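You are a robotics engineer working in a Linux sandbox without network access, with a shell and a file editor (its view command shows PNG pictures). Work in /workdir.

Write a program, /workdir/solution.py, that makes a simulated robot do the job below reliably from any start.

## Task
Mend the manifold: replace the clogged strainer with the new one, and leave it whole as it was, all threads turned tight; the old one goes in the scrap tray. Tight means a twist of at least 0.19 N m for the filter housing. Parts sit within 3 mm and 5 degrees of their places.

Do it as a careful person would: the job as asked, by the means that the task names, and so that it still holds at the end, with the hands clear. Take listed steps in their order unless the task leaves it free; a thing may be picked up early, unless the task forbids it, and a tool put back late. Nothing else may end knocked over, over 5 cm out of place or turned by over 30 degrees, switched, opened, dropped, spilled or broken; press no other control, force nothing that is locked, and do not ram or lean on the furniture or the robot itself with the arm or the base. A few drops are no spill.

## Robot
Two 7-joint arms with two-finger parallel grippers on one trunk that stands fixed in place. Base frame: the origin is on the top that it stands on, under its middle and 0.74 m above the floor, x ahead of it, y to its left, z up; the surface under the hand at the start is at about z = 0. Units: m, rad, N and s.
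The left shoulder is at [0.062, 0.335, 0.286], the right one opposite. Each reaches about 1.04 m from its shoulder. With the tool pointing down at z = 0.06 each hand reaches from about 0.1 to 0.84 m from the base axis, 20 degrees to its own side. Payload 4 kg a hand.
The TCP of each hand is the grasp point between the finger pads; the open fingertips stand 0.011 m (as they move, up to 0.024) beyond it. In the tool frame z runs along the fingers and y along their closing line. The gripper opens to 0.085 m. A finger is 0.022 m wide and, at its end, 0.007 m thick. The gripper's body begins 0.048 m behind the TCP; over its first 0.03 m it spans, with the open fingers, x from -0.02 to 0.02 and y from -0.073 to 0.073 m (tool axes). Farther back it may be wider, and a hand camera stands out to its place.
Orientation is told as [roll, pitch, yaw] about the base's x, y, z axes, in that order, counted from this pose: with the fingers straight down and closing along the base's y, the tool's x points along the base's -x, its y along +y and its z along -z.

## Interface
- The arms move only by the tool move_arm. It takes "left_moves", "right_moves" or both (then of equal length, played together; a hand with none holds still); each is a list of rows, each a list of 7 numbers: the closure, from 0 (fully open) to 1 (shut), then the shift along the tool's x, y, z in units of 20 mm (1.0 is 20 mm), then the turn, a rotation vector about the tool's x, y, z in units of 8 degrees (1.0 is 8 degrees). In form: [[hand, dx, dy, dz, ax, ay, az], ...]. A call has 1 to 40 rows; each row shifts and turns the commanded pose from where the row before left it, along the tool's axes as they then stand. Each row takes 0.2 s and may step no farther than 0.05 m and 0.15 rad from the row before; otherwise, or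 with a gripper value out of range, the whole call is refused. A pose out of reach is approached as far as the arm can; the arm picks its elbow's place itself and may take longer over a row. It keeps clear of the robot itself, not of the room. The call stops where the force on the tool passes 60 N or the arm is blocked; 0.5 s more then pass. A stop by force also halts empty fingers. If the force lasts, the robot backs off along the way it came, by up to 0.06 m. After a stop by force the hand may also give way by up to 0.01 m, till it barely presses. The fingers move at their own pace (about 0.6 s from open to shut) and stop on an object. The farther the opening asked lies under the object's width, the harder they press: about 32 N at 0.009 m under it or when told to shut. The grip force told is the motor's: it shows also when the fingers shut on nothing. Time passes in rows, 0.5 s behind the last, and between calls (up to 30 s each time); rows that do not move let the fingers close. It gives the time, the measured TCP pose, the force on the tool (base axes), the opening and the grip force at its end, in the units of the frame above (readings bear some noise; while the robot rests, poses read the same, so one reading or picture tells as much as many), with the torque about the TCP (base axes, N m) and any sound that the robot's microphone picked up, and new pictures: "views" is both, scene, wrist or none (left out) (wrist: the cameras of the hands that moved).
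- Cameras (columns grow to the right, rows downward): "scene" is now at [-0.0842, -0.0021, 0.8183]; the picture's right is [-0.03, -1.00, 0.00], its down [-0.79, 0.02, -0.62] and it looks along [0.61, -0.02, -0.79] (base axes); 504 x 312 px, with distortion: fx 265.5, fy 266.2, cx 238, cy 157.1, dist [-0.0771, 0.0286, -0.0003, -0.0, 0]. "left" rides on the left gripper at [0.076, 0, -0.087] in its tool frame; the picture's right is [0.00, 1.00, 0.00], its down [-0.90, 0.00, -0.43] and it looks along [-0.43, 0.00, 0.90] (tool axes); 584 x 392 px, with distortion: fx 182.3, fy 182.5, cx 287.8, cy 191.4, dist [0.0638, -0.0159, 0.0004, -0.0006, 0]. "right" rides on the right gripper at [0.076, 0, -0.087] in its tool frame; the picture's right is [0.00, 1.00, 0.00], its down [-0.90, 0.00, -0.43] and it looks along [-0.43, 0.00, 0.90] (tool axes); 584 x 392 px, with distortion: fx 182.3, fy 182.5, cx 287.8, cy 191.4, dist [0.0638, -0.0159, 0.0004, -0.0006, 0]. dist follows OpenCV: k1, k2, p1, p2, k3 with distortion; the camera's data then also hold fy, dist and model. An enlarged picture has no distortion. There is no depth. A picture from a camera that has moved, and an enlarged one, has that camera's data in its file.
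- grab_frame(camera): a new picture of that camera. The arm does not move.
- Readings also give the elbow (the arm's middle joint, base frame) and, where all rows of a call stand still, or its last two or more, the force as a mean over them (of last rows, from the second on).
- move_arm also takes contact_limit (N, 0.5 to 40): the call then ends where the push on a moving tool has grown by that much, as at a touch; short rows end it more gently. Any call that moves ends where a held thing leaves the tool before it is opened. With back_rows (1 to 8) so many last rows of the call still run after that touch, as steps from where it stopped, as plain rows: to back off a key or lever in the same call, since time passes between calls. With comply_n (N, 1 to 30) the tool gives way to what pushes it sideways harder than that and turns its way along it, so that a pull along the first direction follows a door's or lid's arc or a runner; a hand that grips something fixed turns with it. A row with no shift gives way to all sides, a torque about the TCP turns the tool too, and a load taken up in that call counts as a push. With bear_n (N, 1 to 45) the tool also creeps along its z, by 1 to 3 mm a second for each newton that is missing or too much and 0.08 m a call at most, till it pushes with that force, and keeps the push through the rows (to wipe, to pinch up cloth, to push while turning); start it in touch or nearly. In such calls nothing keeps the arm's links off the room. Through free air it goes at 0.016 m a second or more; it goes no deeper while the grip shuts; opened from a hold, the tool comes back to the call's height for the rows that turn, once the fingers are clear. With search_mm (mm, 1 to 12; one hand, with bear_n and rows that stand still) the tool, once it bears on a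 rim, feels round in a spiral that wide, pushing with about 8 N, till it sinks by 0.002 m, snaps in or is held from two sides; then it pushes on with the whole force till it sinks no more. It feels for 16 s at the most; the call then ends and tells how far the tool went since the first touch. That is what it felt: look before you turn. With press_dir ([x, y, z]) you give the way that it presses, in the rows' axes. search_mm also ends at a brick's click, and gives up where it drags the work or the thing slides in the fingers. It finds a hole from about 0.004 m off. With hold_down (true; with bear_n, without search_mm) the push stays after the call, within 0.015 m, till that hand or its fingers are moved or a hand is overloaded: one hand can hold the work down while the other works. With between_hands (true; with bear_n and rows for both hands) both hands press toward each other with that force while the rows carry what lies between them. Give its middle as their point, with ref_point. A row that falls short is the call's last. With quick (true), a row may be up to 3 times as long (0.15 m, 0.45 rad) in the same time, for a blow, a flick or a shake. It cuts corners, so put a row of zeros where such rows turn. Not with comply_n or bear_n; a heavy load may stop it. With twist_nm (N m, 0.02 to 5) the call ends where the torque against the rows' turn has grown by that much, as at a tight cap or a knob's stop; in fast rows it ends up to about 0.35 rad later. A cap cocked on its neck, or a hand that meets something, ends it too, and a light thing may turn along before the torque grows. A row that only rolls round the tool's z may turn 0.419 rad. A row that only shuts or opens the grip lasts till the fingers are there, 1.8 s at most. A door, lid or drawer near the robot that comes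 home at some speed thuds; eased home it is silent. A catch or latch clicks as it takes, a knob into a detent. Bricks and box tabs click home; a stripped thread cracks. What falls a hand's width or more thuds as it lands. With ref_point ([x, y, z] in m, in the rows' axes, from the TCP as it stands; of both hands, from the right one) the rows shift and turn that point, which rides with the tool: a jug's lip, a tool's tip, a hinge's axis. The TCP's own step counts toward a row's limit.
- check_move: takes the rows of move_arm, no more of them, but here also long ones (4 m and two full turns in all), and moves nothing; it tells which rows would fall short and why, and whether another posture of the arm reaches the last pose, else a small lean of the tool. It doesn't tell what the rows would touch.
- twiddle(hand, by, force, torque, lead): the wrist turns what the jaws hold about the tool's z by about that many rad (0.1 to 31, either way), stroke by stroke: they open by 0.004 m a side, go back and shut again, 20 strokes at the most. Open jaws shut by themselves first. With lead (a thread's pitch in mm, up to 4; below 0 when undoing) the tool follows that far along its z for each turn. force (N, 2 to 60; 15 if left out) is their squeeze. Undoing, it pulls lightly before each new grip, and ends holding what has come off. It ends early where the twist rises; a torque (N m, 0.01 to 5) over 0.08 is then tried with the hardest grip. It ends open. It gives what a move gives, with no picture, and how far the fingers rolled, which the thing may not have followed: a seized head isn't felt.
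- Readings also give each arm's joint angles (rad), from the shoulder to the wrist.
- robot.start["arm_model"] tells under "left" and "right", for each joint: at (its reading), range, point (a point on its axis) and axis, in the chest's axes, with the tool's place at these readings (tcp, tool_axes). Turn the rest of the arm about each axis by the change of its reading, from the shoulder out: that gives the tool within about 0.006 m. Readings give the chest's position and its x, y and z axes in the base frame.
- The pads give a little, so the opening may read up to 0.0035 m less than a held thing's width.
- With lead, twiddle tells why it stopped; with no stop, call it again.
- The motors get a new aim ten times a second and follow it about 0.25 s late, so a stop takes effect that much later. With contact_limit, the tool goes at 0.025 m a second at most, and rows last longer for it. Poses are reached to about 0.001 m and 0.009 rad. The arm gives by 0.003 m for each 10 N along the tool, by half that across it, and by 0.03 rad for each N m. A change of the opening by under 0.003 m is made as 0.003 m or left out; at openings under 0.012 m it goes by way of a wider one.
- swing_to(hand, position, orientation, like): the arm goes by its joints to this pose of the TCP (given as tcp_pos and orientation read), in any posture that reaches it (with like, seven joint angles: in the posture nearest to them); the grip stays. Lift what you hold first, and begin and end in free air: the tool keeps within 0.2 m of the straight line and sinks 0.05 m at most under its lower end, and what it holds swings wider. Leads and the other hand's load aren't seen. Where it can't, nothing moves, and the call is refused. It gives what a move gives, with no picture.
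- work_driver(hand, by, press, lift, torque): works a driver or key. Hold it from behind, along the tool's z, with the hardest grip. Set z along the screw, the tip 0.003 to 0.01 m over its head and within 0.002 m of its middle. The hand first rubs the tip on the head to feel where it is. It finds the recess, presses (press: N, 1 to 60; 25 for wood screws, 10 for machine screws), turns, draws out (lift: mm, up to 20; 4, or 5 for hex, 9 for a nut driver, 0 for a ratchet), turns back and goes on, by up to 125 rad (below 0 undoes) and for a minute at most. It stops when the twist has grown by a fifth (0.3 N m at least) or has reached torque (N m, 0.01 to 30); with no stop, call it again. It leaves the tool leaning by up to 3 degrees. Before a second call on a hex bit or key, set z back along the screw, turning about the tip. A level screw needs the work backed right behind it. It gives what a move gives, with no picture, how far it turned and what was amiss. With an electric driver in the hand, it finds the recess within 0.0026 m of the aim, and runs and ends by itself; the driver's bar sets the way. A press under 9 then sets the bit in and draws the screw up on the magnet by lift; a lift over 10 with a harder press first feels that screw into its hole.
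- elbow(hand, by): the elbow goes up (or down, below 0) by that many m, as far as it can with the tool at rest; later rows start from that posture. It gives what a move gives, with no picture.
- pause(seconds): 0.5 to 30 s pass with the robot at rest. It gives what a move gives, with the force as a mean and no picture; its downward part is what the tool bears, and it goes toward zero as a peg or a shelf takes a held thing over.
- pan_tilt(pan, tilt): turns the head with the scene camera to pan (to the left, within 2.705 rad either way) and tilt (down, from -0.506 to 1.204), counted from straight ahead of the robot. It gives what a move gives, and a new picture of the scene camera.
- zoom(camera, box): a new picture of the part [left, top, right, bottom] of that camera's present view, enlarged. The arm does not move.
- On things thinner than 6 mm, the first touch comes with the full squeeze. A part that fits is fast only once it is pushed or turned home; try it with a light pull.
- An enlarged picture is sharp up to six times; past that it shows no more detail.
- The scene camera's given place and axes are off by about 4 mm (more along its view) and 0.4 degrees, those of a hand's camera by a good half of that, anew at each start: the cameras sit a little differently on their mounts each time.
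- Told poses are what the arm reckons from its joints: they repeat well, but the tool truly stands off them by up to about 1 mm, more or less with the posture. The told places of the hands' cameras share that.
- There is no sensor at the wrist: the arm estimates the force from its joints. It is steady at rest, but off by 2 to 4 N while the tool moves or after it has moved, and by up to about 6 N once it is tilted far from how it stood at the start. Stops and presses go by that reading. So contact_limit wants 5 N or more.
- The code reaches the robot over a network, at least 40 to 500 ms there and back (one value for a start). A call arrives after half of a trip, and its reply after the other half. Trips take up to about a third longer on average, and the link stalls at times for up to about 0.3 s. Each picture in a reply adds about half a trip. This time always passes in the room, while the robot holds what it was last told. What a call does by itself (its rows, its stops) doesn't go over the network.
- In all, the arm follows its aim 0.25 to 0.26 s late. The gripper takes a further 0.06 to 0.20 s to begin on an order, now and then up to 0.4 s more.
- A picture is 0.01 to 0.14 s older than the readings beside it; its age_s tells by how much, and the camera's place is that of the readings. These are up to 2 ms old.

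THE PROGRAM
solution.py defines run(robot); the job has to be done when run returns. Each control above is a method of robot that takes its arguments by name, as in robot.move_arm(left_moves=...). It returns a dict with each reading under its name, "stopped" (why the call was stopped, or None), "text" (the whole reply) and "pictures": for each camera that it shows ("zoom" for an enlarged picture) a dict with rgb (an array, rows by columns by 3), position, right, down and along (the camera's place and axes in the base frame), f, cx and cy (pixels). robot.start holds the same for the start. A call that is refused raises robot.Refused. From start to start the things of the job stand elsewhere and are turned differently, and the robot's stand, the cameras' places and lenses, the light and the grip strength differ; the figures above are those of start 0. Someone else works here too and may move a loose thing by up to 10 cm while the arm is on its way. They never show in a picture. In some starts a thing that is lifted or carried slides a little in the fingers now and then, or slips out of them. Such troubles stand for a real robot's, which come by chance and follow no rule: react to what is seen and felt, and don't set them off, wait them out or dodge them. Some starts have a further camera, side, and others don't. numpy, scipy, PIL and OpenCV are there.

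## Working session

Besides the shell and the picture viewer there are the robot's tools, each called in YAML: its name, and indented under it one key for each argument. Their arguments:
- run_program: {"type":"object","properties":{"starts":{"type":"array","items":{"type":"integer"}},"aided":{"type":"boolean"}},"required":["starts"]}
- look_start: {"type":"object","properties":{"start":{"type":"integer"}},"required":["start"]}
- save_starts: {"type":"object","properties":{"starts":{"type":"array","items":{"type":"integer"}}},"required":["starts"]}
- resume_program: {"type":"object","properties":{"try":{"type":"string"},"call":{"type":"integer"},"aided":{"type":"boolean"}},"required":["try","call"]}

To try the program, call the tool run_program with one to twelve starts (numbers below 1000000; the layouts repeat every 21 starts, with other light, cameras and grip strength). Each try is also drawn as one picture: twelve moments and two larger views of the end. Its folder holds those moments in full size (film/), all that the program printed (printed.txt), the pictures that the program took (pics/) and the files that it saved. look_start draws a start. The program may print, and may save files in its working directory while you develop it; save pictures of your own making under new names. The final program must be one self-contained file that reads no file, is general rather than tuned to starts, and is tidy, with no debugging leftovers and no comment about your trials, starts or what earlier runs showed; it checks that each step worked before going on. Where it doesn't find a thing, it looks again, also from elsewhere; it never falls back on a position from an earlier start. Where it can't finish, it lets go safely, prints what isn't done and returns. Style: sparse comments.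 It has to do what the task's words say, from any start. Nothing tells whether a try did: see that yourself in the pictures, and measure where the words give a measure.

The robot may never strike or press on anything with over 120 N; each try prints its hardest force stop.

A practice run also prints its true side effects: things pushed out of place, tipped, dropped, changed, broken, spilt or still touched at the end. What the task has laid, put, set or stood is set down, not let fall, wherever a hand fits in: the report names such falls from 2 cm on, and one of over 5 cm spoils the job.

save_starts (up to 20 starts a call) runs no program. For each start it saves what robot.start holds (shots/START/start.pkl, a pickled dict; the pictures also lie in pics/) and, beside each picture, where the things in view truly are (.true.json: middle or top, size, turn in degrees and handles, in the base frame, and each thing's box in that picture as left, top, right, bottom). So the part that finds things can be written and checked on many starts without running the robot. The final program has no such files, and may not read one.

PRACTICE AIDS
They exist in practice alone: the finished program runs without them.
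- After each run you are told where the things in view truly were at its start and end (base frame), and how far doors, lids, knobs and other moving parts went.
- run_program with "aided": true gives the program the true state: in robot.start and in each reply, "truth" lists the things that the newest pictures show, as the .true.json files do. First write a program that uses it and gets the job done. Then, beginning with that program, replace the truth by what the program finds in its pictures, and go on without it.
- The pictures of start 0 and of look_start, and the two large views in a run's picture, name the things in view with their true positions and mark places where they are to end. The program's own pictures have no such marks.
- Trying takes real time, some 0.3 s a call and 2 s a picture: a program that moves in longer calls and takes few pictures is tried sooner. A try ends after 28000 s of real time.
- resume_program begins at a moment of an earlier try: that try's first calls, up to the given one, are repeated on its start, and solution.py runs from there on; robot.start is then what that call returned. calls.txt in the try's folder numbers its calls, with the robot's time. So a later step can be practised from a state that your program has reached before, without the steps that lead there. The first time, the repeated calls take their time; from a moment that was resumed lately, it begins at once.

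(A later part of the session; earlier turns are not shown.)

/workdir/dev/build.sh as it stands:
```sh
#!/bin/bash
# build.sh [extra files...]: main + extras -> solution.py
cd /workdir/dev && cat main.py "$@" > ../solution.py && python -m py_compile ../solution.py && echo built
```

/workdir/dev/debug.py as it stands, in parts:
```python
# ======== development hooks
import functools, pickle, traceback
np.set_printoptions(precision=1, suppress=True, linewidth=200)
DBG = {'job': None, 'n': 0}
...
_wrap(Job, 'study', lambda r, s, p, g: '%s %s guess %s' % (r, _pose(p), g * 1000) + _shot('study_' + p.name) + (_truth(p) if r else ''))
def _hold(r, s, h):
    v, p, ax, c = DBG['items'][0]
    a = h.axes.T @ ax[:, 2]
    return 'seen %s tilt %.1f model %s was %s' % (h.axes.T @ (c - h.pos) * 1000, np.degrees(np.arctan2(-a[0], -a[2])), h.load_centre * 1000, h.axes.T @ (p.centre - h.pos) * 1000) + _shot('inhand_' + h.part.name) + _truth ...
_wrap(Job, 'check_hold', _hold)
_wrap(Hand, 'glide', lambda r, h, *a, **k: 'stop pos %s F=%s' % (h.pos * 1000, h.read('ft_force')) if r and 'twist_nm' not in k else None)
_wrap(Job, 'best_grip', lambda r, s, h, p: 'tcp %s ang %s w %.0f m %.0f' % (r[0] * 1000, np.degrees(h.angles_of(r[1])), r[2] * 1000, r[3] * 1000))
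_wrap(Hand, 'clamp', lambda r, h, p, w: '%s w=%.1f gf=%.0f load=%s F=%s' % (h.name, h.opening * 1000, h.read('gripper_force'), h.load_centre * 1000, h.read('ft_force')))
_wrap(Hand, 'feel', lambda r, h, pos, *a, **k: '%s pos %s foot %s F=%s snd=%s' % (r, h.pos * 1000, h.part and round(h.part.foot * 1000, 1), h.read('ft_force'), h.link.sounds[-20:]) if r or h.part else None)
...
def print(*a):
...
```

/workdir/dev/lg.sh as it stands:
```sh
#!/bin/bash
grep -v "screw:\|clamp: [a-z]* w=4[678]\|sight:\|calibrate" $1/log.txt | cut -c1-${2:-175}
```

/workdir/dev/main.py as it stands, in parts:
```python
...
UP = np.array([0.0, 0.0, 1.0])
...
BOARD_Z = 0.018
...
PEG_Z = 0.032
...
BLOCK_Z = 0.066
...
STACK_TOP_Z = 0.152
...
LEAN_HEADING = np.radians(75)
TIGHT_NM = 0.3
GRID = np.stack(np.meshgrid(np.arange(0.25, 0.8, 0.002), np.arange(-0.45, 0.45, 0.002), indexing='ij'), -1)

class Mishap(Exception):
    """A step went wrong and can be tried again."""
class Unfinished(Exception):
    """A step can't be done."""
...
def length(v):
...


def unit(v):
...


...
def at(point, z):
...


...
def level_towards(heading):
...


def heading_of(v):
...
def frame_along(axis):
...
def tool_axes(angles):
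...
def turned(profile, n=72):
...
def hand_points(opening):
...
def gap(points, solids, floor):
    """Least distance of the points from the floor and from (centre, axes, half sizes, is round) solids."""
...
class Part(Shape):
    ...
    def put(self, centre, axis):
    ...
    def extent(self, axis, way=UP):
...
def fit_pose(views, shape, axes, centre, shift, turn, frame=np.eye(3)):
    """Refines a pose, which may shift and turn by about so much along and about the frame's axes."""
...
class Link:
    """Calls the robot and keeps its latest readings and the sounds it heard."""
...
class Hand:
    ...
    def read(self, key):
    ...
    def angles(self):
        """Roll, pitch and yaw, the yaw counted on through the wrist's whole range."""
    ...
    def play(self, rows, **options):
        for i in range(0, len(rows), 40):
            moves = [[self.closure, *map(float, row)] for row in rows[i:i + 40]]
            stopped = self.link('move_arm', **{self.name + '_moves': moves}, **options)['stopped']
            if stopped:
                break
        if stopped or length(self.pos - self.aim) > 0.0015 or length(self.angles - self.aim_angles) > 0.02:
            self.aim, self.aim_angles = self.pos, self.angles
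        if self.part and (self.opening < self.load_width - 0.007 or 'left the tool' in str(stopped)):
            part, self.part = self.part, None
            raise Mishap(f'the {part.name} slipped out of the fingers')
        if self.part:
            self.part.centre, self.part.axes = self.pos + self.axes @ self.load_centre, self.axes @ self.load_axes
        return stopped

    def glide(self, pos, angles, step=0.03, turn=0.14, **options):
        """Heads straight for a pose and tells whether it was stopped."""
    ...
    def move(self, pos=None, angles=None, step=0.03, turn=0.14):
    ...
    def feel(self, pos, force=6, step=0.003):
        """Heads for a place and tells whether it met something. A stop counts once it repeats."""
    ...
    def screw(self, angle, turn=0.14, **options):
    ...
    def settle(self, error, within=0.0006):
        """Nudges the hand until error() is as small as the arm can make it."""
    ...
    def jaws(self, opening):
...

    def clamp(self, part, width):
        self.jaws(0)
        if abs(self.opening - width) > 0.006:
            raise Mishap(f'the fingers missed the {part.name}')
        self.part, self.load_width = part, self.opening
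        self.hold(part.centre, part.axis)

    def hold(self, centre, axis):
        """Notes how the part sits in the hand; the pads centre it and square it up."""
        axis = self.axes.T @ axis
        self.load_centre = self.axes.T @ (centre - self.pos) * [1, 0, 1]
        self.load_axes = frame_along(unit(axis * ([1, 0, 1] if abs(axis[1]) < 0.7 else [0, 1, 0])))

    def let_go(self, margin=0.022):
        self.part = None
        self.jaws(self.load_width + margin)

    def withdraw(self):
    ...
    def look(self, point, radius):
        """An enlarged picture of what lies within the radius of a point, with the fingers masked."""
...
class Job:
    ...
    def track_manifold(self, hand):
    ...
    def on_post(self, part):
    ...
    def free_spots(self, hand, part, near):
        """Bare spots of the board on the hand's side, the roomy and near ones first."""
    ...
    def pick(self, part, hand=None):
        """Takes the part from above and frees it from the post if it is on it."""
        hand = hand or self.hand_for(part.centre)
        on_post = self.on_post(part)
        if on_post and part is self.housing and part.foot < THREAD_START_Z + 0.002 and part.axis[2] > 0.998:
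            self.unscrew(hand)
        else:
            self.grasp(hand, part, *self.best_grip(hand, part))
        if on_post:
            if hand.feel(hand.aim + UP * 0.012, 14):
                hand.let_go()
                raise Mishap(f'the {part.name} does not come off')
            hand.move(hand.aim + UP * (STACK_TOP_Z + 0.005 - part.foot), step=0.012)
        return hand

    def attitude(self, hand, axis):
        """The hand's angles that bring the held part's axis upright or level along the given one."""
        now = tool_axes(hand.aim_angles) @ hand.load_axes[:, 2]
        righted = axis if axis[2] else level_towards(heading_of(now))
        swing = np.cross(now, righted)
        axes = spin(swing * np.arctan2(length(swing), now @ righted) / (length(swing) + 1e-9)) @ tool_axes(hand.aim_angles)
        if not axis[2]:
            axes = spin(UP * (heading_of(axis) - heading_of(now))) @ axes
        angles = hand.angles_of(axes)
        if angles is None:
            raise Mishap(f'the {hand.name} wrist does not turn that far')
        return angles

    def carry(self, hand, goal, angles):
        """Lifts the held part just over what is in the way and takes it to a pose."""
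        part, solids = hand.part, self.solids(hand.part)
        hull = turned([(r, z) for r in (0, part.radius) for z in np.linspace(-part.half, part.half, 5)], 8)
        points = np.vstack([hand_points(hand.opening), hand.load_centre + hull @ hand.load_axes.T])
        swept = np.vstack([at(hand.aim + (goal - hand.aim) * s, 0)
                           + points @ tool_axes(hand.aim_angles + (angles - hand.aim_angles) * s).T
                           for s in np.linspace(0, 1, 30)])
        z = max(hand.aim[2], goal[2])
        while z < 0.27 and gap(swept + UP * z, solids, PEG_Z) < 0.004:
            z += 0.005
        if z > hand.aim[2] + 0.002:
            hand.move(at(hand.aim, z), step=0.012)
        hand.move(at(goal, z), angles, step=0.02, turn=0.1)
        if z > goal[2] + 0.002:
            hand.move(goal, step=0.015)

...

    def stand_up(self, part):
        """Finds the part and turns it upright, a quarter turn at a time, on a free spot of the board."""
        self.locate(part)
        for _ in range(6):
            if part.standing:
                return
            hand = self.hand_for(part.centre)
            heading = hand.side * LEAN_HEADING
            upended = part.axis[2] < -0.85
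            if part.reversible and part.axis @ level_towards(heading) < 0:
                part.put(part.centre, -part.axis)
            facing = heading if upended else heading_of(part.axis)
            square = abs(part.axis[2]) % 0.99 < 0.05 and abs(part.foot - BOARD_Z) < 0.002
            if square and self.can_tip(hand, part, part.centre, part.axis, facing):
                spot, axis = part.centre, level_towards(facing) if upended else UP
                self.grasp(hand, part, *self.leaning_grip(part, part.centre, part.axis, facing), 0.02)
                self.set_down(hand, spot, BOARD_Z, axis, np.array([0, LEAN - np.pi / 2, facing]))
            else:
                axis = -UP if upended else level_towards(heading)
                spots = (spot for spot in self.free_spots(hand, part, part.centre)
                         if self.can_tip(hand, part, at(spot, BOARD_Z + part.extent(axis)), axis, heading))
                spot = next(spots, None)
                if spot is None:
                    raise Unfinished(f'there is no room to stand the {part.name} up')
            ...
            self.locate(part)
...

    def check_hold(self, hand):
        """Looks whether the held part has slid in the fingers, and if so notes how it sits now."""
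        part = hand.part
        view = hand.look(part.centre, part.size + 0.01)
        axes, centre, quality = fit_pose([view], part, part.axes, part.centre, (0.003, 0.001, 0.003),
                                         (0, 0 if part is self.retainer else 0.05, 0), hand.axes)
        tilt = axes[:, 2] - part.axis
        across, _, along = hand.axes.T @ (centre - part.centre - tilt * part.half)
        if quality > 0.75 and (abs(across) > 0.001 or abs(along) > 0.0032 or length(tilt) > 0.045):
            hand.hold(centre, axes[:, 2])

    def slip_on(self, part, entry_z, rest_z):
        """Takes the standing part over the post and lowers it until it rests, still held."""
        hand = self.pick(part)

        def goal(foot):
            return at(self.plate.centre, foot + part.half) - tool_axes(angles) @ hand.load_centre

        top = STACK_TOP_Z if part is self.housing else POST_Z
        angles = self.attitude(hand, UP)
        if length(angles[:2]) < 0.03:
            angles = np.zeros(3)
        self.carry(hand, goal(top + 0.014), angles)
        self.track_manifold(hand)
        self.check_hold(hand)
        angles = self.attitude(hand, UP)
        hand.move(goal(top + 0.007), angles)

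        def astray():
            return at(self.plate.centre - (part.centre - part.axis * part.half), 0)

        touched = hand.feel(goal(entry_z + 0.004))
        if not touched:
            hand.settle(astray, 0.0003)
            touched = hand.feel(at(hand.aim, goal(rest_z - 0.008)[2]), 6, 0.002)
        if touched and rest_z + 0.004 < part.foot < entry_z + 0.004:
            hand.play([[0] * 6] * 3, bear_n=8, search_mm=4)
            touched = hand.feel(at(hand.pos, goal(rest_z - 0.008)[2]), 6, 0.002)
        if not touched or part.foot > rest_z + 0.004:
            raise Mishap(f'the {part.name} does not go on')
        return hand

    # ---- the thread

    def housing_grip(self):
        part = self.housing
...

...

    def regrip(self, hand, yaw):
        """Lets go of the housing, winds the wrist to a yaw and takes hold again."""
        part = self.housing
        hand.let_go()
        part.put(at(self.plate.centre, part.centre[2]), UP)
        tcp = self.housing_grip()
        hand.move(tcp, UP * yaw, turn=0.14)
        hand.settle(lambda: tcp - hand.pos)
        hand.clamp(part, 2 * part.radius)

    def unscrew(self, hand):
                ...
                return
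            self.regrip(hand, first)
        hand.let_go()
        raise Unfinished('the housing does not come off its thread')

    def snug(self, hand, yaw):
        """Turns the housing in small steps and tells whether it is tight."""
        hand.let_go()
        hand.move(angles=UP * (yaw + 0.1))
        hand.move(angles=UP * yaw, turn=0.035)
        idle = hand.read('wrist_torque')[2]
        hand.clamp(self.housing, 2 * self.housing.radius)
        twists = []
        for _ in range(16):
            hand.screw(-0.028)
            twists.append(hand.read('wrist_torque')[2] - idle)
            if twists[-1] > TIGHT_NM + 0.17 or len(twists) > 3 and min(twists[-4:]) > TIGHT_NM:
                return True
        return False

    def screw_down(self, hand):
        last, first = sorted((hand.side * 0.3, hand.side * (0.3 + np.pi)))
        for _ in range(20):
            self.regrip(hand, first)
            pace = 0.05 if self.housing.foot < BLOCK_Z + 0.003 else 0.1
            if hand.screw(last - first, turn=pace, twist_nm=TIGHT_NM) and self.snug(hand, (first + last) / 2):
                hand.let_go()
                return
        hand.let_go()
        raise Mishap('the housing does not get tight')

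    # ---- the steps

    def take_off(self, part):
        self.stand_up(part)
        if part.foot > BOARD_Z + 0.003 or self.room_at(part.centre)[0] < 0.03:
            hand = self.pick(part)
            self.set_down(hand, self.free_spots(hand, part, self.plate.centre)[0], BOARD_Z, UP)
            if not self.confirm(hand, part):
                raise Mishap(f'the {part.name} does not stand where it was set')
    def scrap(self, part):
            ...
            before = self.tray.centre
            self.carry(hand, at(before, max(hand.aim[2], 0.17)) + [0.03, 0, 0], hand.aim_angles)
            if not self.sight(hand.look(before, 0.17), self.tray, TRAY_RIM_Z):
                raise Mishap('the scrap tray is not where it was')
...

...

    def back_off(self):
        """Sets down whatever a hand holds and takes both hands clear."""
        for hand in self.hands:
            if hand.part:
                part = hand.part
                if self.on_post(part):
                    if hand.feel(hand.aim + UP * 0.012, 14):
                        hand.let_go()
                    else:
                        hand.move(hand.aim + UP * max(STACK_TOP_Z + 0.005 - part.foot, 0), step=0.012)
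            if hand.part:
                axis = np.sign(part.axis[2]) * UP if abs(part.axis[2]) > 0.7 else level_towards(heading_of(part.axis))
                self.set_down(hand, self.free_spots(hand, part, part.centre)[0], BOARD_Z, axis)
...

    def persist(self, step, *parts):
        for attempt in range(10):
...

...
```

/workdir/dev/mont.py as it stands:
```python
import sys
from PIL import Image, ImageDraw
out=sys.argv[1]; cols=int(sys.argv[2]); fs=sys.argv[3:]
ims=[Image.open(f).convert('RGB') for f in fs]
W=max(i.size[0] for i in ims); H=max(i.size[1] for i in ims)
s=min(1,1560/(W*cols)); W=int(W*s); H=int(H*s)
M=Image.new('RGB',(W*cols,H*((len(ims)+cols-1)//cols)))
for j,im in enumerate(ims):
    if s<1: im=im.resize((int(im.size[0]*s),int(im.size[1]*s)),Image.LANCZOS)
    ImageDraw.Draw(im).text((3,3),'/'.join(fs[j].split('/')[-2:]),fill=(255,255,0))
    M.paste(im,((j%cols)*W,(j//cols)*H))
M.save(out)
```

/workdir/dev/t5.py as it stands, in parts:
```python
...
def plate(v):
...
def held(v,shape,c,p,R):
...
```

```bash
cd /workdir/dev; python - <<'E'
s=open('main.py').read()
def sub(a,b,new):
    global s
    i=s.index(a); j=s.index(b,i); s=s[:i]+new+s[j:]

sub("    def clamp(self, part, width):","    def hold(self, centre, axis):",'''    def clamp(self, part, width, force=None):
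        """Shuts the fingers on the part, fully or just past a grip force."""
        for opening in (width - 0.003, width - 0.0065, 0) if force else (0,):
            self.jaws(opening)
            if force and self.read('gripper_force') > force:
                break
        if abs(self.opening - width) > 0.006:
            raise Mishap(f'the fingers missed the {part.name}')
        self.part, self.load_width = part, self.opening
        self.hold(part.centre, part.axis)

''')
s=s.replace('''        self.load_axes = frame_along(unit(axis * ([1, 0, 1] if abs(axis[1]) < 0.7 else [0, 1, 0])))
''','''        self.load_axes = frame_along(unit(axis * ([1, 0, 1] if abs(axis[1]) < 0.7 else [0, 1, 0])))
        self.follow_load()

    def follow_load(self):
        self.part.centre, self.part.axes = self.pos + self.axes @ self.load_centre, self.axes @ self.load_axes
''')
s=s.replace('''        if self.part:
            self.part.centre, self.part.axes = self.pos + self.axes @ self.load_centre, self.axes @ self.load_axes
        return stopped''','''        if self.part:
            self.follow_load()
        return stopped''')

sub("        if on_post:\n            if hand.feel(hand.aim + UP * 0.012, 14):","    def attitude(self, hand, axis):",'''        if on_post and not self.draw_off(hand):
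            raise Mishap(f'the {part.name} does not come off')
        return hand

    def draw_off(self, hand):
        """Draws the held part up off the post, or lets go of it if it sticks."""
        if hand.feel(hand.aim + UP * 0.012, 14):
            hand.let_go()
            return False
        hand.move(hand.aim + UP * max(STACK_TOP_Z + 0.01 - hand.part.foot, 0), step=0.012)
        return True

''')

sub("    def carry(self, hand, goal, angles):","    def stand_up(self, part):",'''    def check_hold(self, hand):
        """Looks whether the held part has slid in the fingers, and if so notes how it sits now."""
        part = hand.part
        view = hand.look(part.centre, part.size + 0.016)
        best = None, None, 0.7
        for across, along in ((0, 0), (0, 0.008), (0, -0.007), (0, 0.017), (0.007, 0), (-0.007, 0)):
            fit = fit_pose([view], part, part.axes, part.centre + hand.axes @ [across, 0, along],
                           (0.004, 0.001, 0.004), (0, 0 if part is self.retainer else 0.06, 0), hand.axes)
            if fit[2] > best[2]:
                best = *fit[:2], fit[2] + 0.04
            if fit[2] > 0.88:
                break
        axes, centre, _ = best
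        if axes is None:
            return False
        tilt = axes[:, 2] - part.axis
        across, _, along = hand.axes.T @ (centre - part.centre - tilt * part.half)
        slid = abs(across) > 0.0012 or abs(along) > 0.0032 or length(tilt) > 0.045
        if slid:
            hand.hold(centre, axes[:, 2])
        return slid

    def safe_height(self, hand, goal, angles):
        part, solids = hand.part, self.solids(hand.part)
        hull = turned([(r, z) for r in (0, part.radius) for z in np.linspace(-part.half, part.half, 5)], 8)
        points = np.vstack([hand_points(hand.opening), hand.load_centre + hull @ hand.load_axes.T])
        swept = np.vstack([at(hand.aim + (goal - hand.aim) * s, 0)
                           + points @ tool_axes(hand.aim_angles + (angles - hand.aim_angles) * s).T
                           for s in np.linspace(0, 1, 30)])
        z = max(hand.aim[2], goal[2])
        while z < 0.28 and gap(swept + UP * z, solids, PEG_Z - 0.01) < 0.018:
            z += 0.004
        return z

    def carry(self, hand, centre, axis, angles=None):
        """Takes the held part over what is in the way, to above a place. Returns the TCP that puts it there."""
        def pose():
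            attitude = self.attitude(hand, axis) if angles is None else angles
            return centre - tool_axes(attitude) @ hand.load_centre, attitude

        for _ in range(4):
            hand.move(at(hand.aim, self.safe_height(hand, *pose())), step=0.012)
            if not self.check_hold(hand):
                break
        for _ in range(4):
            goal, attitude = pose()
            hand.move(at(goal, max(goal[2], hand.aim[2])), attitude, step=0.02, turn=0.1)
            if not self.check_hold(hand):
                break
        return pose()[0]

    def set_down(self, hand, spot, floor, axis, angles=None):
        part = hand.part
        centre = at(spot, floor + part.extent(axis))
        goal = self.carry(hand, centre, axis, angles)
        hand.feel(goal - UP * 0.02, 6)
        if part.foot > floor + 0.006:
            self.check_hold(hand)
        if part.foot > floor + 0.006 and len(part.blocked) < 2:
            part.blocked.append(centre)
            raise Mishap(f'the {part.name} found no flat ground')
        hand.let_go(0.016)
        part.put(at(part.centre, centre[2]), axis)
        part.blocked.clear()
        hand.withdraw()

''')
i=s.index("    def check_hold(self, hand):",s.index("    def stand_up(self, part):")); j=s.index("    # ---- the thread")
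s=s[:i]+'''    def slip_on(self, part, entry_z, rest_z):
        """Takes the standing part over the post and lowers it until it rests, still held."""
        hand = self.pick(part)
        self.carry(hand, at(self.plate.centre, STACK_TOP_Z + 0.015 + part.half), UP)
        self.track_manifold(hand)

        def astray():
            return at(self.plate.centre - (part.centre - part.axis * part.half), 0)

        def lower(foot, step):
            return hand.feel(hand.aim + UP * (foot - part.foot), 6, step)

        hand.move(hand.aim + astray())
        touched = lower(entry_z + 0.005, 0.004)
        if not touched:
            self.check_hold(hand)
            hand.settle(astray, 0.0003)
            touched = lower(rest_z - 0.012, 0.002)
        on_z = rest_z + max(0.004, (entry_z - rest_z) / 2)
        if touched and on_z < part.foot < entry_z + 0.005:
            hand.play([[0] * 6] * 3, bear_n=8, search_mm=4)
            touched = lower(rest_z - 0.012, 0.002)
        if not touched or part.foot > on_z:
            raise Mishap(f'the {part.name} does not go on')
        return hand

'''+s[j:]
s=s.replace('''    def regrip(self, hand, yaw):
        """Lets go of the housing, winds the wrist to a yaw and takes hold again."""
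        part = self.housing
        hand.let_go()
        part.put(at(self.plate.centre, part.centre[2]), UP)
        tcp = self.housing_grip()
        hand.move(tcp, UP * yaw, turn=0.14)
        hand.settle(lambda: tcp - hand.pos)
        hand.clamp(part, 2 * part.radius)
''','''    def wind_back(self, hand, yaw):
        """Lets go of the housing and turns the open fingers round it to a yaw."""
        part = self.housing
        hand.let_go()
        part.put(at(self.plate.centre, max(part.centre[2], part.seat_z + part.half)), UP)
        tcp = self.housing_grip()
        hand.move(tcp, UP * yaw)
        hand.settle(lambda: tcp - hand.pos)
''')
s=s.replace('''            self.regrip(hand, first)
        hand.let_go()
        raise Unfinished('the housing does not come off''','''            self.wind_back(hand, first)
            hand.clamp(self.housing, 2 * self.housing.radius)
        hand.let_go()
        raise Unfinished('the housing does not come off''')
sub("    def snug(self, hand, yaw):","    # ---- the steps",'''    def snug(self, hand, yaw):
        """Turns the housing on in small steps and tells whether it is tight.

        One reading of the twist is rough, so means are compared: of the open hand and of the gripping one.
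        """
        def twist():
            hand.glide(hand.aim, hand.aim_angles - UP * 0.04)
            return hand.read('wrist_torque')[2]

        self.wind_back(hand, yaw + 0.32)
        idle = np.mean([twist() for _ in range(8)])
        hand.clamp(self.housing, 2 * self.housing.radius, CLUTCH_N)
        twists = []
        for _ in range(16):
            twists.append(twist() - idle)
            if len(twists) >= 8 and np.mean(twists[-6:]) > TIGHT_NM:
                return True
        return False

    def screw_down(self, hand):
        """Screws the housing down in half turns, with a grip that slips well before the thread could suffer."""
        last, first = sorted((hand.side * 0.3, hand.side * (0.3 + np.pi)))
        for _ in range(16):
            self.wind_back(hand, first)
            hand.clamp(self.housing, 2 * self.housing.radius, CLUTCH_N)
            stiff = hand.screw(last - first, turn=0.1, twist_nm=TIGHT_NM)
            low = self.housing.foot - BLOCK_Z
            if (stiff and low < 0.005 or low < -0.001) and self.snug(hand, (first + last) / 2):
                hand.let_go()
                return
        hand.let_go()
        raise Mishap('the housing does not get tight')

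''')
s=s.replace("TIGHT_NM = 0.3\n","TIGHT_NM = 0.28\nCLUTCH_N = 25\n")
s=s.replace('''            self.carry(hand, at(before, max(hand.aim[2], 0.17)) + [0.03, 0, 0], hand.aim_angles)
''','''            self.carry(hand, at(before, 0.145) + [0.03, 0, 0], axis)
''')
sub("    def back_off(self):","    def persist(self, step",'''    def back_off(self):
        """Sets down whatever a hand holds and takes both hands clear."""
        for hand in self.hands:
            part = hand.part
            if part and (not self.on_post(part) or self.draw_off(hand)):
                axis = np.sign(part.axis[2]) * UP if abs(part.axis[2]) > 0.7 else level_towards(heading_of(part.axis))
                self.set_down(hand, self.free_spots(hand, part, part.centre)[0], BOARD_Z, axis)
            if hand.opening < 0.06:
                hand.jaws(max(hand.opening + 0.016, 0.04))
            hand.withdraw()

''')
open('main.py','w').write(s)
d=open('debug.py').read()
d=d.replace("""def _hold(r, s, h):
    v, p, ax, c = DBG['items'][0]""","""def _hold(r, s, h):
    v, p, ax, c = DBG['items'][0]""").replace("return 'seen %s tilt %.1f model %s was %s' % (h.axes.T @ (c - h.pos) * 1000, np.degrees(np.arctan2(-a[0], -a[2])), h.load_centre * 1000, h.axes.T @ (p.centre - h.pos) * 1000)","return '%s last fit %s tilt %.1f model %s' % ('SLID' if r else 'ok', h.axes.T @ (c - h.pos) * 1000, np.degrees(np.arctan2(-a[0], -a[2])), h.load_centre * 1000)")
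d=d.replace("lambda r, h, p, w: '%s w=%.1f","lambda r, h, p, w, *a: '%s w=%.1f")
d=d.replace("if r and 'twist_nm' not in k else None)","if r and 'twist_nm' not in k else 'twist %.2f lag %.3f' % (h.read('wrist_torque')[2], h.angles[2] - h.aim_angles[2]) if sys._getframe(2).f_code.co_name == 'twist' else None)")
d=d.replace("import functools,","import sys, functools,")
open('debug.py','w').write(d)
E
./build.sh debug.py
```

```text
built
```

run_program:
  starts: [19,17,11,10,1,6]
  aided: true

```text
start 19: the program ran to its end; ended at 591 s after 348 calls; force stops 0; side effects: none; picture: runs/017_start19/film.png
truly, at the start (base frame, m): new strainer middle [0.45, 0.134, 0.046], turned -99.0 degrees; filter housing middle [0.53, 0.0, 0.114], turned 90.0 degrees; manifold scrap top [0.55, -0.24, 0.022], turned 90.0 degrees; scrap tray middle [0.55, -0.24, 0.033], turned 90.0 degrees; sprayer manifold middle [0.53, 0.0, 0.082], turned 90.0 degrees; sprayer filter board middle [0.49, 0.0, 0.016], turned 90.0 degrees; leaflet middle [0.156, 0.05, 0.133], turned 90.0 degrees
truly, at the end (base frame, m): new strainer middle [0.53, 0.0, 0.108], turned -99.0 degrees; filter housing middle [0.53, 0.0, 0.114], turned -97.0 degrees; clogged strainer middle [0.55, -0.242, 0.05], turned 90.0 degrees; manifold scrap top [0.55, -0.24, 0.022], turned 90.0 degrees; scrap tray middle [0.55, -0.24, 0.033], turned 90.0 degrees; sprayer manifold middle [0.53, 0.0, 0.082], turned 90.0 degrees; sprayer filter board middle [0.49, 0.0, 0.016], turned 90.0 degrees
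348 trying again: the retainer is not where it was
591 the manifold is mended

start 17: the program ran to its end; ended at 615 s after 331 calls; force stops 0; side effects: none; picture: runs/017_start17/film.png
truly, at the start (base frame, m): new strainer middle [0.621, 0.177, 0.046], turned 135.0 degrees; filter housing middle [0.53, 0.0, 0.114], turned 90.0 degrees; manifold scrap top [0.55, -0.24, 0.022], turned 90.0 degrees; sprayer manifold middle [0.53, 0.0, 0.082], turned 90.0 degrees; sprayer filter board middle [0.49, 0.0, 0.016], turned 90.0 degrees; leaflet middle [0.18, 0.007, 0.133], turned 95.0 degrees; scrap tray middle [0.55, -0.24, 0.033], turned 90.0 degrees
truly, at the end (base frame, m): new strainer middle [0.53, 0.0, 0.108], turned 135.0 degrees; filter housing middle [0.53, 0.0, 0.114], turned -96.0 degrees; clogged strainer middle [0.55, -0.24, 0.05], turned 90.0 degrees; manifold scrap top [0.55, -0.24, 0.022], turned 90.0 degrees; scrap tray middle [0.55, -0.24, 0.033], turned 90.0 degrees; sprayer manifold middle [0.53, 0.0, 0.082], turned 90.0 degrees; sprayer filter board middle [0.49, 0.0, 0.016], turned 90.0 degrees
615 the manifold is mended

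start 11: the program ran to its end; ended at 654 s after 326 calls; force stops 0; side effects: none; picture: runs/017_start11/film.png
truly, at the start (base frame, m): new strainer middle [0.432, 0.083, 0.046], turned -34.0 degrees; filter housing middle [0.53, 0.0, 0.114], turned 90.0 degrees; manifold scrap top [0.55, -0.24, 0.022], turned 90.0 degrees; scrap tray middle [0.55, -0.24, 0.033], turned 90.0 degrees; sprayer manifold middle [0.53, 0.0, 0.082], turned 90.0 degrees; leaflet middle [0.186, -0.045, 0.133], turned 86.0 degrees; sprayer filter board middle [0.49, 0.0, 0.016], turned 90.0 degrees
truly, at the end (base frame, m): new strainer middle [0.53, 0.001, 0.108], turned -34.0 degrees; filter housing middle [0.531, 0.001, 0.114], turned 76.0 degrees; clogged strainer middle [0.548, -0.239, 0.05], turned 91.0 degrees; manifold scrap top [0.55, -0.24, 0.022], turned 90.0 degrees; scrap tray middle [0.55, -0.24, 0.033], turned 90.0 degrees; sprayer manifold middle [0.531, 0.001, 0.082], turned 90.0 degrees; sprayer filter board middle [0.49, 0.0, 0.016], turned 90.0 degrees; leaflet middle [0.186, -0.045, 0.133], turned 86.0 degrees
654 the manifold is mended

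start 10: the program ran to its end; ended at 672 s after 407 calls; force stops 0; side effects: none; picture: runs/017_start10/film.png
truly, at the start (base frame, m): new strainer middle [0.466, 0.222, 0.046], turned -55.0 degrees; filter housing middle [0.53, 0.0, 0.114], turned 90.0 degrees; manifold scrap top [0.55, -0.24, 0.022], turned 90.0 degrees; scrap tray middle [0.55, -0.24, 0.033], turned 90.0 degrees; sprayer manifold middle [0.53, 0.0, 0.082], turned 90.0 degrees; leaflet middle [0.169, 0.039, 0.133], turned 92.0 degrees; sprayer filter board middle [0.49, 0.0, 0.016], turned 90.0 degrees
truly, at the end (base frame, m): new strainer middle [0.53, 0.001, 0.108], turned -43.0 degrees; filter housing middle [0.53, 0.001, 0.115], turned -84.0 degrees; clogged strainer middle [0.551, -0.24, 0.05], turned 90.0 degrees; manifold scrap top [0.55, -0.24, 0.022], turned 90.0 degrees; scrap tray middle [0.55, -0.24, 0.033], turned 90.0 degrees; sprayer manifold middle [0.53, 0.001, 0.082], turned 90.0 degrees; sprayer filter board middle [0.49, 0.0, 0.016], turned 90.0 degrees
672 the manifold is mended

start 1: the program ran to its end; ended at 717 s after 348 calls; force stops 0; side effects: none; picture: runs/017_start1/film.png
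truly, at the start (base frame, m): new strainer middle [0.502, 0.15, 0.046], turned -81.0 degrees; filter housing middle [0.53, 0.0, 0.114], turned 90.0 degrees; manifold scrap top [0.55, -0.24, 0.022], turned 90.0 degrees; leaflet middle [0.183, -0.018, 0.133], turned 88.0 degrees; sprayer manifold middle [0.53, 0.0, 0.082], turned 90.0 degrees; sprayer filter board middle [0.49, 0.0, 0.016], turned 90.0 degrees; scrap tray middle [0.55, -0.24, 0.033], turned 90.0 degrees
truly, at the end (base frame, m): new strainer middle [0.53, 0.001, 0.108], turned -80.0 degrees; filter housing middle [0.53, 0.0, 0.114], turned -99.0 degrees; clogged strainer middle [0.549, -0.24, 0.05], turned 90.0 degrees; manifold scrap top [0.55, -0.24, 0.022], turned 90.0 degrees; scrap tray middle [0.55, -0.24, 0.033], turned 90.0 degrees; sprayer manifold middle [0.53, 0.0, 0.082], turned 90.0 degrees; sprayer filter board middle [0.49, 0.0, 0.016], turned 90.0 degrees
477 trying again: the housing slipped out of the fingers
717 the manifold is mended

start 6: the program ran to its end; ended at 536 s after 314 calls; force stops 0; side effects: none; picture: runs/017_start6/film.png
truly, at the start (base frame, m): new strainer middle [0.504, 0.162, 0.046], turned 5.0 degrees; filter housing middle [0.53, 0.0, 0.114], turned 90.0 degrees; manifold scrap top [0.55, -0.24, 0.022], turned 90.0 degrees; scrap tray middle [0.55, -0.24, 0.033], turned 90.0 degrees; sprayer manifold middle [0.53, 0.0, 0.082], turned 90.0 degrees; sprayer filter board middle [0.49, 0.0, 0.016], turned 90.0 degrees; leaflet middle [0.196, 0.016, 0.133], turned 91.0 degrees
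truly, at the end (base frame, m): new strainer middle [0.529, 0.0, 0.108], turned 5.0 degrees; filter housing middle [0.53, 0.001, 0.114], turned 90.0 degrees; clogged strainer middle [0.549, -0.241, 0.05], turned 90.0 degrees; manifold scrap top [0.55, -0.24, 0.022], turned 90.0 degrees; scrap tray middle [0.55, -0.24, 0.033], turned 90.0 degrees; sprayer manifold middle [0.53, 0.001, 0.082], turned 90.0 degrees; sprayer filter board middle [0.49, 0.0, 0.016], turned 90.0 degrees
536 the manifold is mended
```

```bash
cd /workdir; for s in 19 17 11 10 1 6; do echo == $s; tac runs/017_start$s/log.txt | awk '{print} /screw: /{n++; if(n==2) exit}' | tac | awk '/twist/{printf "%s ",$4; next}{print ""; printf "%s", substr($0,1,110)}' ; echo; done | grep -v '^$'; grep -h "SLID" runs/017_*/log.txt | cut -c1-160
```

```text
== 19
 532.9 screw: False -3.14 yaw -3.44 pos [530.   -0.2 144.4] F=[0.8, -1.8, 0.6] Tz=-0.10
 546.6 clamp: right w=47.2 gf=33 load=[ 0.5  0.  27.6] F=[1.1, 1.3, 0.5]
 555.5 screw: True -3.14 yaw -3.32 pos [529.9  -0.2 143.1] F=[0.6, 0.4, 0.5] Tz=-0.270.07 0.17 0.10 0.01 0.01 0.09 0.06 0.00 
 572.1 clamp: right w=47.7 gf=33 load=[-0.6 -0.  28.6] F=[2.1, 0.4, 0.7]0.23 0.33 0.28 0.57 0.47 0.53 0.45 0.30 
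 580.1 snug: True
 586.9 confirm: True housing c=[530.   -0.2 114.2] ax=[0.0, 0.0, 1.0] q=0.84 #57 | err [ 0.  -0.2  0.2] tilt 0
done: screw the housing tight
the manifold is mended
== 17
 562.4 screw: False -3.14 yaw -3.43 pos [529.3  -0.  143. ] F=[-1.2, -0.2, -5.1] Tz=-0.11
 575.6 clamp: right w=47.5 gf=39 load=[ 0.2 -0.  27.8] F=[-1.8, -0.6, -0.9]
 577.0 screw: True -3.14 yaw -0.51 pos [529.2   0.  142.5] F=[-1.9, -0.2, -0.8] Tz=-0.43-0.02 -0.04 -0.22 0.03 -0.08 0.14 -0.01 -0.02 
 593.6 clamp: right w=47.9 gf=40 load=[-0.1 -0.  27.7] F=[-3.8, -0.3, -2.2]0.20 0.10 0.39 0.27 0.28 0.32 0.22 0.15 
 602.4 snug: True
 609.4 confirm: True housing c=[528.8   0.1 114.2] ax=[0.0, 0.0, 1.0] q=0.86 #52 | err [-1.2  0.1  0.2] tilt 0
done: screw the housing tight
the manifold is mended
== 11
 591.0 screw: False -3.14 yaw -3.44 pos [531.4   0.5 146.7] F=[-1.5, -4.5, 0.7] Tz=0.06
 603.4 clamp: right w=47.5 gf=38 load=[-0.4  0.  27.8] F=[-0.7, -4.6, 2.0]
 611.1 screw: True -3.14 yaw -3.43 pos [531.7   0.7 145.5] F=[-1.1, -3.9, 1.3] Tz=0.320.06 0.24 0.28 0.23 0.12 0.19 0.18 0.18 
 631.0 clamp: right w=47.5 gf=38 load=[ 0.3  0.  27.6] F=[-0.3, -2.6, 0.6]0.38 0.46 0.49 0.51 0.33 0.48 0.83 0.80 
 641.1 snug: True
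 648.5 confirm: True housing c=[532.8   1.  113.8] ax=[0.0, 0.0, 1.0] q=0.85 #54 | err [ 1.8 -0.  -0.2] tilt 0
done: screw the housing tight
the manifold is mended
== 10
 609.7 screw: False -3.14 yaw -3.44 pos [529.8   0.6 142.4] F=[-1.0, -2.7, 1.1] Tz=-0.07
 623.2 clamp: right w=47.6 gf=25 load=[ 0.   0.  27.2] F=[0.1, 1.0, 0.0]
 624.2 screw: True -3.14 yaw -0.35 pos [529.3   0.7 141.1] F=[-0.3, 0.5, 0.9] Tz=0.01-0.20 0.01 0.02 -0.06 -0.09 -0.04 -0.19 -0.22 
 643.3 clamp: right w=47.1 gf=25 load=[ 0.  -0.  27.1] F=[0.0, 0.6, -0.4]-0.20 0.10 0.06 0.00 -0.16 0.17 0.02 -0.18 0.06 0.24 0.19 0.26 0.21 0.13 0.30 
 659.3 snug: True
 667.3 confirm: True housing c=[530.1   1.6 114.6] ax=[0.0, 0.0, 1.0] q=0.86 #52 | err [ 0.1  0.6 -0.4] tilt 0
done: screw the housing tight
the manifold is mended
== 1
 664.4 screw: False -3.14 yaw -3.45 pos [530.7  -0.2 142.8] F=[2.7, 1.0, 0.4] Tz=0.04
 675.2 clamp: right w=48.1 gf=28 load=[ 0.3  0.  27.3] F=[-1.2, 1.4, -0.2]
 678.4 screw: True -3.14 yaw -1.08 pos [530.4   0.3 142.1] F=[-0.2, 0.7, 0.2] Tz=-0.25-0.02 0.05 -0.05 0.06 -0.03 -0.07 -0.13 -0.15 
 695.8 clamp: right w=48.1 gf=27 load=[ 0.3 -0.  27.4] F=[0.4, 2.4, 1.1]0.10 0.16 0.29 0.37 0.34 0.45 0.45 0.38 
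 705.9 snug: True
 713.3 confirm: True housing c=[529.8   0.5 114.4] ax=[0.0, 0.0, 1.0] q=0.86 #57 | err [-0.2  0.5  0.4] tilt 0
done: screw the housing tight
the manifold is mended
== 6
 479.0 screw: False -3.14 yaw -3.45 pos [530.4   0.4 144.8] F=[0.2, -1.3, 1.5] Tz=-0.02
 488.6 clamp: right w=47.6 gf=26 load=[-0.4  0.  27.4] F=[0.4, 0.2, 1.6]
 496.4 screw: True -3.14 yaw -3.27 pos [530.3   0.3 142.7] F=[-0.9, -0.1, 0.8] Tz=-0.180.07 -0.01 -0.07 -0.14 0.00 0.00 -0.12 -0.10 
 515.6 clamp: right w=48.0 gf=26 load=[ 0.2 -0.  27.9] F=[1.8, 0.5, 1.3]0.26 0.35 0.19 0.33 0.26 0.12 0.10 0.19 0.55 
 524.5 snug: True
 531.1 confirm: True housing c=[529.4   1.  114.2] ax=[0.0, 0.0, 1.0] q=0.87 #54 | err [-0.6 -0.   0.2] tilt 0
done: screw the housing tight
the manifold is mended
 302.9 check_hold: SLID last fit [-2.8 -0.5 29.9] tilt 4.4 model [-2.2 -0.  29.3] q=0.79 #24 | err [ 2.8  0.1 -3.9] tilt 0
 305.1 check_hold: SLID last fit [-5.3 -0.5 33.2] tilt 7.3 model [-4.7 -0.  32.6] q=0.83 #25 | err [ 4.4 -0.  -7.1] tilt 0
 279.1 check_hold: SLID last fit [-7.8 -0.1 37. ] tilt 9.4 model [-6.3 -0.  35.1] q=0.84 #24 | err [ 8.   0.1 -9.4] tilt 0
 285.4 check_hold: SLID last fit [-10.1   0.1  40.1] tilt 12.5 model [-9.4  0.  39.3] q=0.69 #26 | err [ 12.3  -1.  -11.4] tilt 7
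 195.2 check_hold: SLID last fit [ 0.5 -0.6 33.8] tilt -0.2 model [ 0.6 -0.  33.7] q=0.87 #14 | err [ 0.4 -0.6 -1.4] tilt 0
 312.4 check_hold: SLID last fit [-1.8 -0.4 28.7] tilt 1.3 model [-1.8 -0.  28.7] q=1.05 #34 | err [ 1.4 -0.3 -2.8] tilt 0
 234.0 check_hold: SLID last fit [-9.1  0.7 36.8] tilt 13.4 model [-8.8  0.  36.5] q=0.73 #24 | err [  8.8   0.3 -11.2] tilt 0
 235.4 check_hold: SLID last fit [-1.4  0.2 28.3] tilt 2.1 model [-1.4  0.  28.3] q=0.83 #25 | err [ 1.3  0.4 -2.8] tilt 0
```

```bash
cd /workdir; dev/lg.sh runs/017_start1 | grep -v "glide" | grep -A22 -B8 "slipped" | cut -c1-165; grep -h "check_hold: ok" runs/017_*/log.txt | awk '{for(i=1;i<=NF;i++) if($i ~ /^q=/) print $i}' | sort | uniq -c | head -20
```

```text
 435.2 feel: True pos [529.9   0.4 161. ] foot 135.1 F=[0.6, 0.9, 1.4] snd=pop
 445.9 feel: True pos [529.7   0.8 177. ] foot None F=[-0.2, 0.9, 2.5] snd=pop
 448.4 play: BEAR {'bear_n': 22} [529.8   1.3 175.5] F=[-4.5, -2.7, 22.0] snd=popsnap None
 454.2 confirm: True retainer c=[529.9  -0.1 143.3] ax=[0.0, 0.0, 1.0] q=1.00 #46 | err [-0.1 -0.1 -0.7] tilt 0
done: press the retainer home
 459.9 study: True housing c=[401.1 -89.9  66. ] ax=[-0.0, 0.0, 1.0] guess [400.2 -89.7  42.2] q=0.95 #48 | err [1.1 0.1 0. ] tilt 0
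 459.9 best_grip: tcp [401.1 -89.9  93.9] ang [0. 0. 0.] w 48 m 26
 466.9 confirm: True housing c=[400. -90.  66.] ax=[0.0, 0.0, 1.0] q=0.98 #49 | err [0. 0. 0.] tilt 0
trying again: the housing slipped out of the fingers
 488.7 study: True housing c=[401.3 -88.2  66. ] ax=[-0.0, -0.0, 1.0] guess [400.  -90.3  42.2] q=0.94 #51 | err [ 0.3 -0.2  0. ] tilt 0
 488.7 best_grip: tcp [401.3 -88.2  93.9] ang [0. 0. 0.] w 48 m 26
 495.4 confirm: True housing c=[400.8 -88.4  66. ] ax=[0.0, 0.0, 1.0] q=0.99 #52 | err [-0.2 -0.4  0. ] tilt 0
 507.1 check_hold: ok last fit [ 0.1 -0.1 29.1] tilt -0.4 model [-0.3  0.  27.6] q=1.01 #53 | err [-0.2  0.3  0.5] tilt 0
 510.4 check_hold: ok last fit [ 0.  -0.3 28.4] tilt 0.0 model [-0.3  0.  27.6] q=0.93 #54 | err [ 0.6  0.  -0.8] tilt 0
 510.4 track_manifold: [530.1   0.5  26. ] q=0.71 #55
 518.4 feel: False pos [530.3   0.6 162. ] foot 86.4 F=[-0.8, -0.4, -0.8] snd=popsnap
 518.4 check_hold: ok last fit [-0.4 -0.2 29.5] tilt 0.4 model [-0.3  0.  27.6] q=0.79 #56 | err [ 0.6 -0.5 -0.6] tilt 0
 528.6 feel: True pos [529.9   0.2 151. ] foot 75.3 F=[-0.4, 0.2, -2.0] snd=popsnap
 705.9 snug: True
 713.3 confirm: True housing c=[529.8   0.5 114.4] ax=[0.0, 0.0, 1.0] q=0.86 #57 | err [-0.2  0.5  0.4] tilt 0
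done: screw the housing tight
the manifold is mended
      1 q=0.50
      2 q=0.56
      1 q=0.57
      1 q=0.58
      1 q=0.62
      2 q=0.64
      2 q=0.65
      5 q=0.66
      1 q=0.67
      1 q=0.68
      1 q=0.70
      1 q=0.72
      2 q=0.73
      1 q=0.77
      1 q=0.79
      2 q=0.80
      2 q=0.81
      2 q=0.82
      5 q=0.85
      2 q=0.88
```

```bash
cd /workdir; grep -l SLID runs/017_*/log.txt; grep "SLID" runs/017_*/log.txt | cut -c1-60; python dev/mont.py m0.png 3 runs/017_start10/d024* runs/017_start10/d025* runs/017_start11/d024* runs/017_start11/d025* runs/017_start6/d024* runs/017_start6/d025*; awk '$2>470 && $2<500' runs/017_start6/calls.txt | tr '\n' ';'
cat > dev/x1.py <<'E'

def run(robot):
    rs=dict(robot.start); rs['pictures']=dict(robot.grab_frame(camera='left')['pictures'],**robot.grab_frame(camera='right')['pictures'])
    link=Link(robot); link.readings.update(rs)
    h=Hand(link,'right'); h.closure=1.0
    def tr():
        for t in robot.grab_frame(camera='right')['truth']:
            if 'housing' in t['name']: return t
    print(tr())
    h.jaws(0); print(h.read('gripper_force'))
    y=tr()['yaw']
    h.screw(-2.3,turn=0.1)
    out=[]
    for sgn,n in ((-1,64),(1,48)):
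        for i in range(n//4):
            ts=[];lag=[]
            for k in range(4):
                h.glide(h.aim,h.aim_angles+UP*0.02*sgn); ts.append(h.read('wrist_torque')[2]); lag.append(h.angles[2]-h.aim_angles[2])
            print('hand %.0f true %s T %.2f lag %.3f'%(np.degrees(h.angles[2]),tr()['yaw'],np.mean(ts),np.mean(lag)),ts,link.sounds)
E
```

```text
runs/017_start1/log.txt
runs/017_start11/log.txt
runs/017_start19/log.txt
runs/017_start6/log.txt
runs/017_start1/log.txt: 302.9 check_hold: SLID last fit [-2
runs/017_start1/log.txt: 305.1 check_hold: SLID last fit [-5
runs/017_start11/log.txt: 279.1 check_hold: SLID last fit [-
runs/017_start11/log.txt: 285.4 check_hold: SLID last fit [-
runs/017_start19/log.txt: 195.2 check_hold: SLID last fit [ 
runs/017_start19/log.txt: 312.4 check_hold: SLID last fit [-
runs/017_start6/log.txt: 234.0 check_hold: SLID last fit [-9
runs/017_start6/log.txt: 235.4 check_hold: SLID last fit [-1
274 470.5 s move_arm;275 471.8 s move_arm;276 479.0 s move_arm;277 480.0 s move_arm;278 485.4 s move_arm;279 486.4 s move_arm;280 487.4 s move_arm;281 488.6 s move_arm;282 496.4 s move_arm;283 497.6 s move_arm;
```

View /workdir/m0.png

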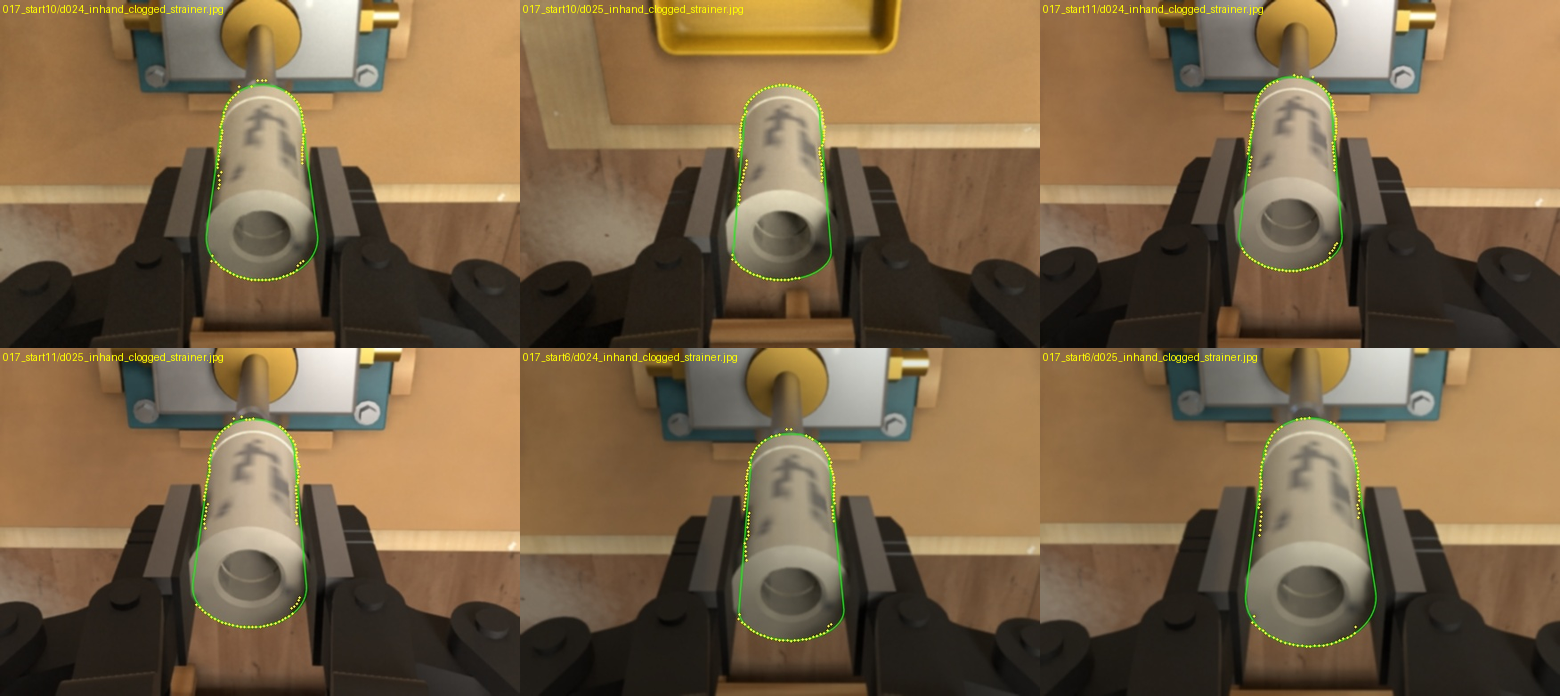

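```bash
cd /workdir/dev; sed -i 's/(0, 0 if part is self.retainer else 0.06, 0), hand.axes)/(0, 0.06 if part in (self.housing, self.new) else 0, 0), hand.axes)/' main.py; ./build.sh x1.py
```

```text
built
```

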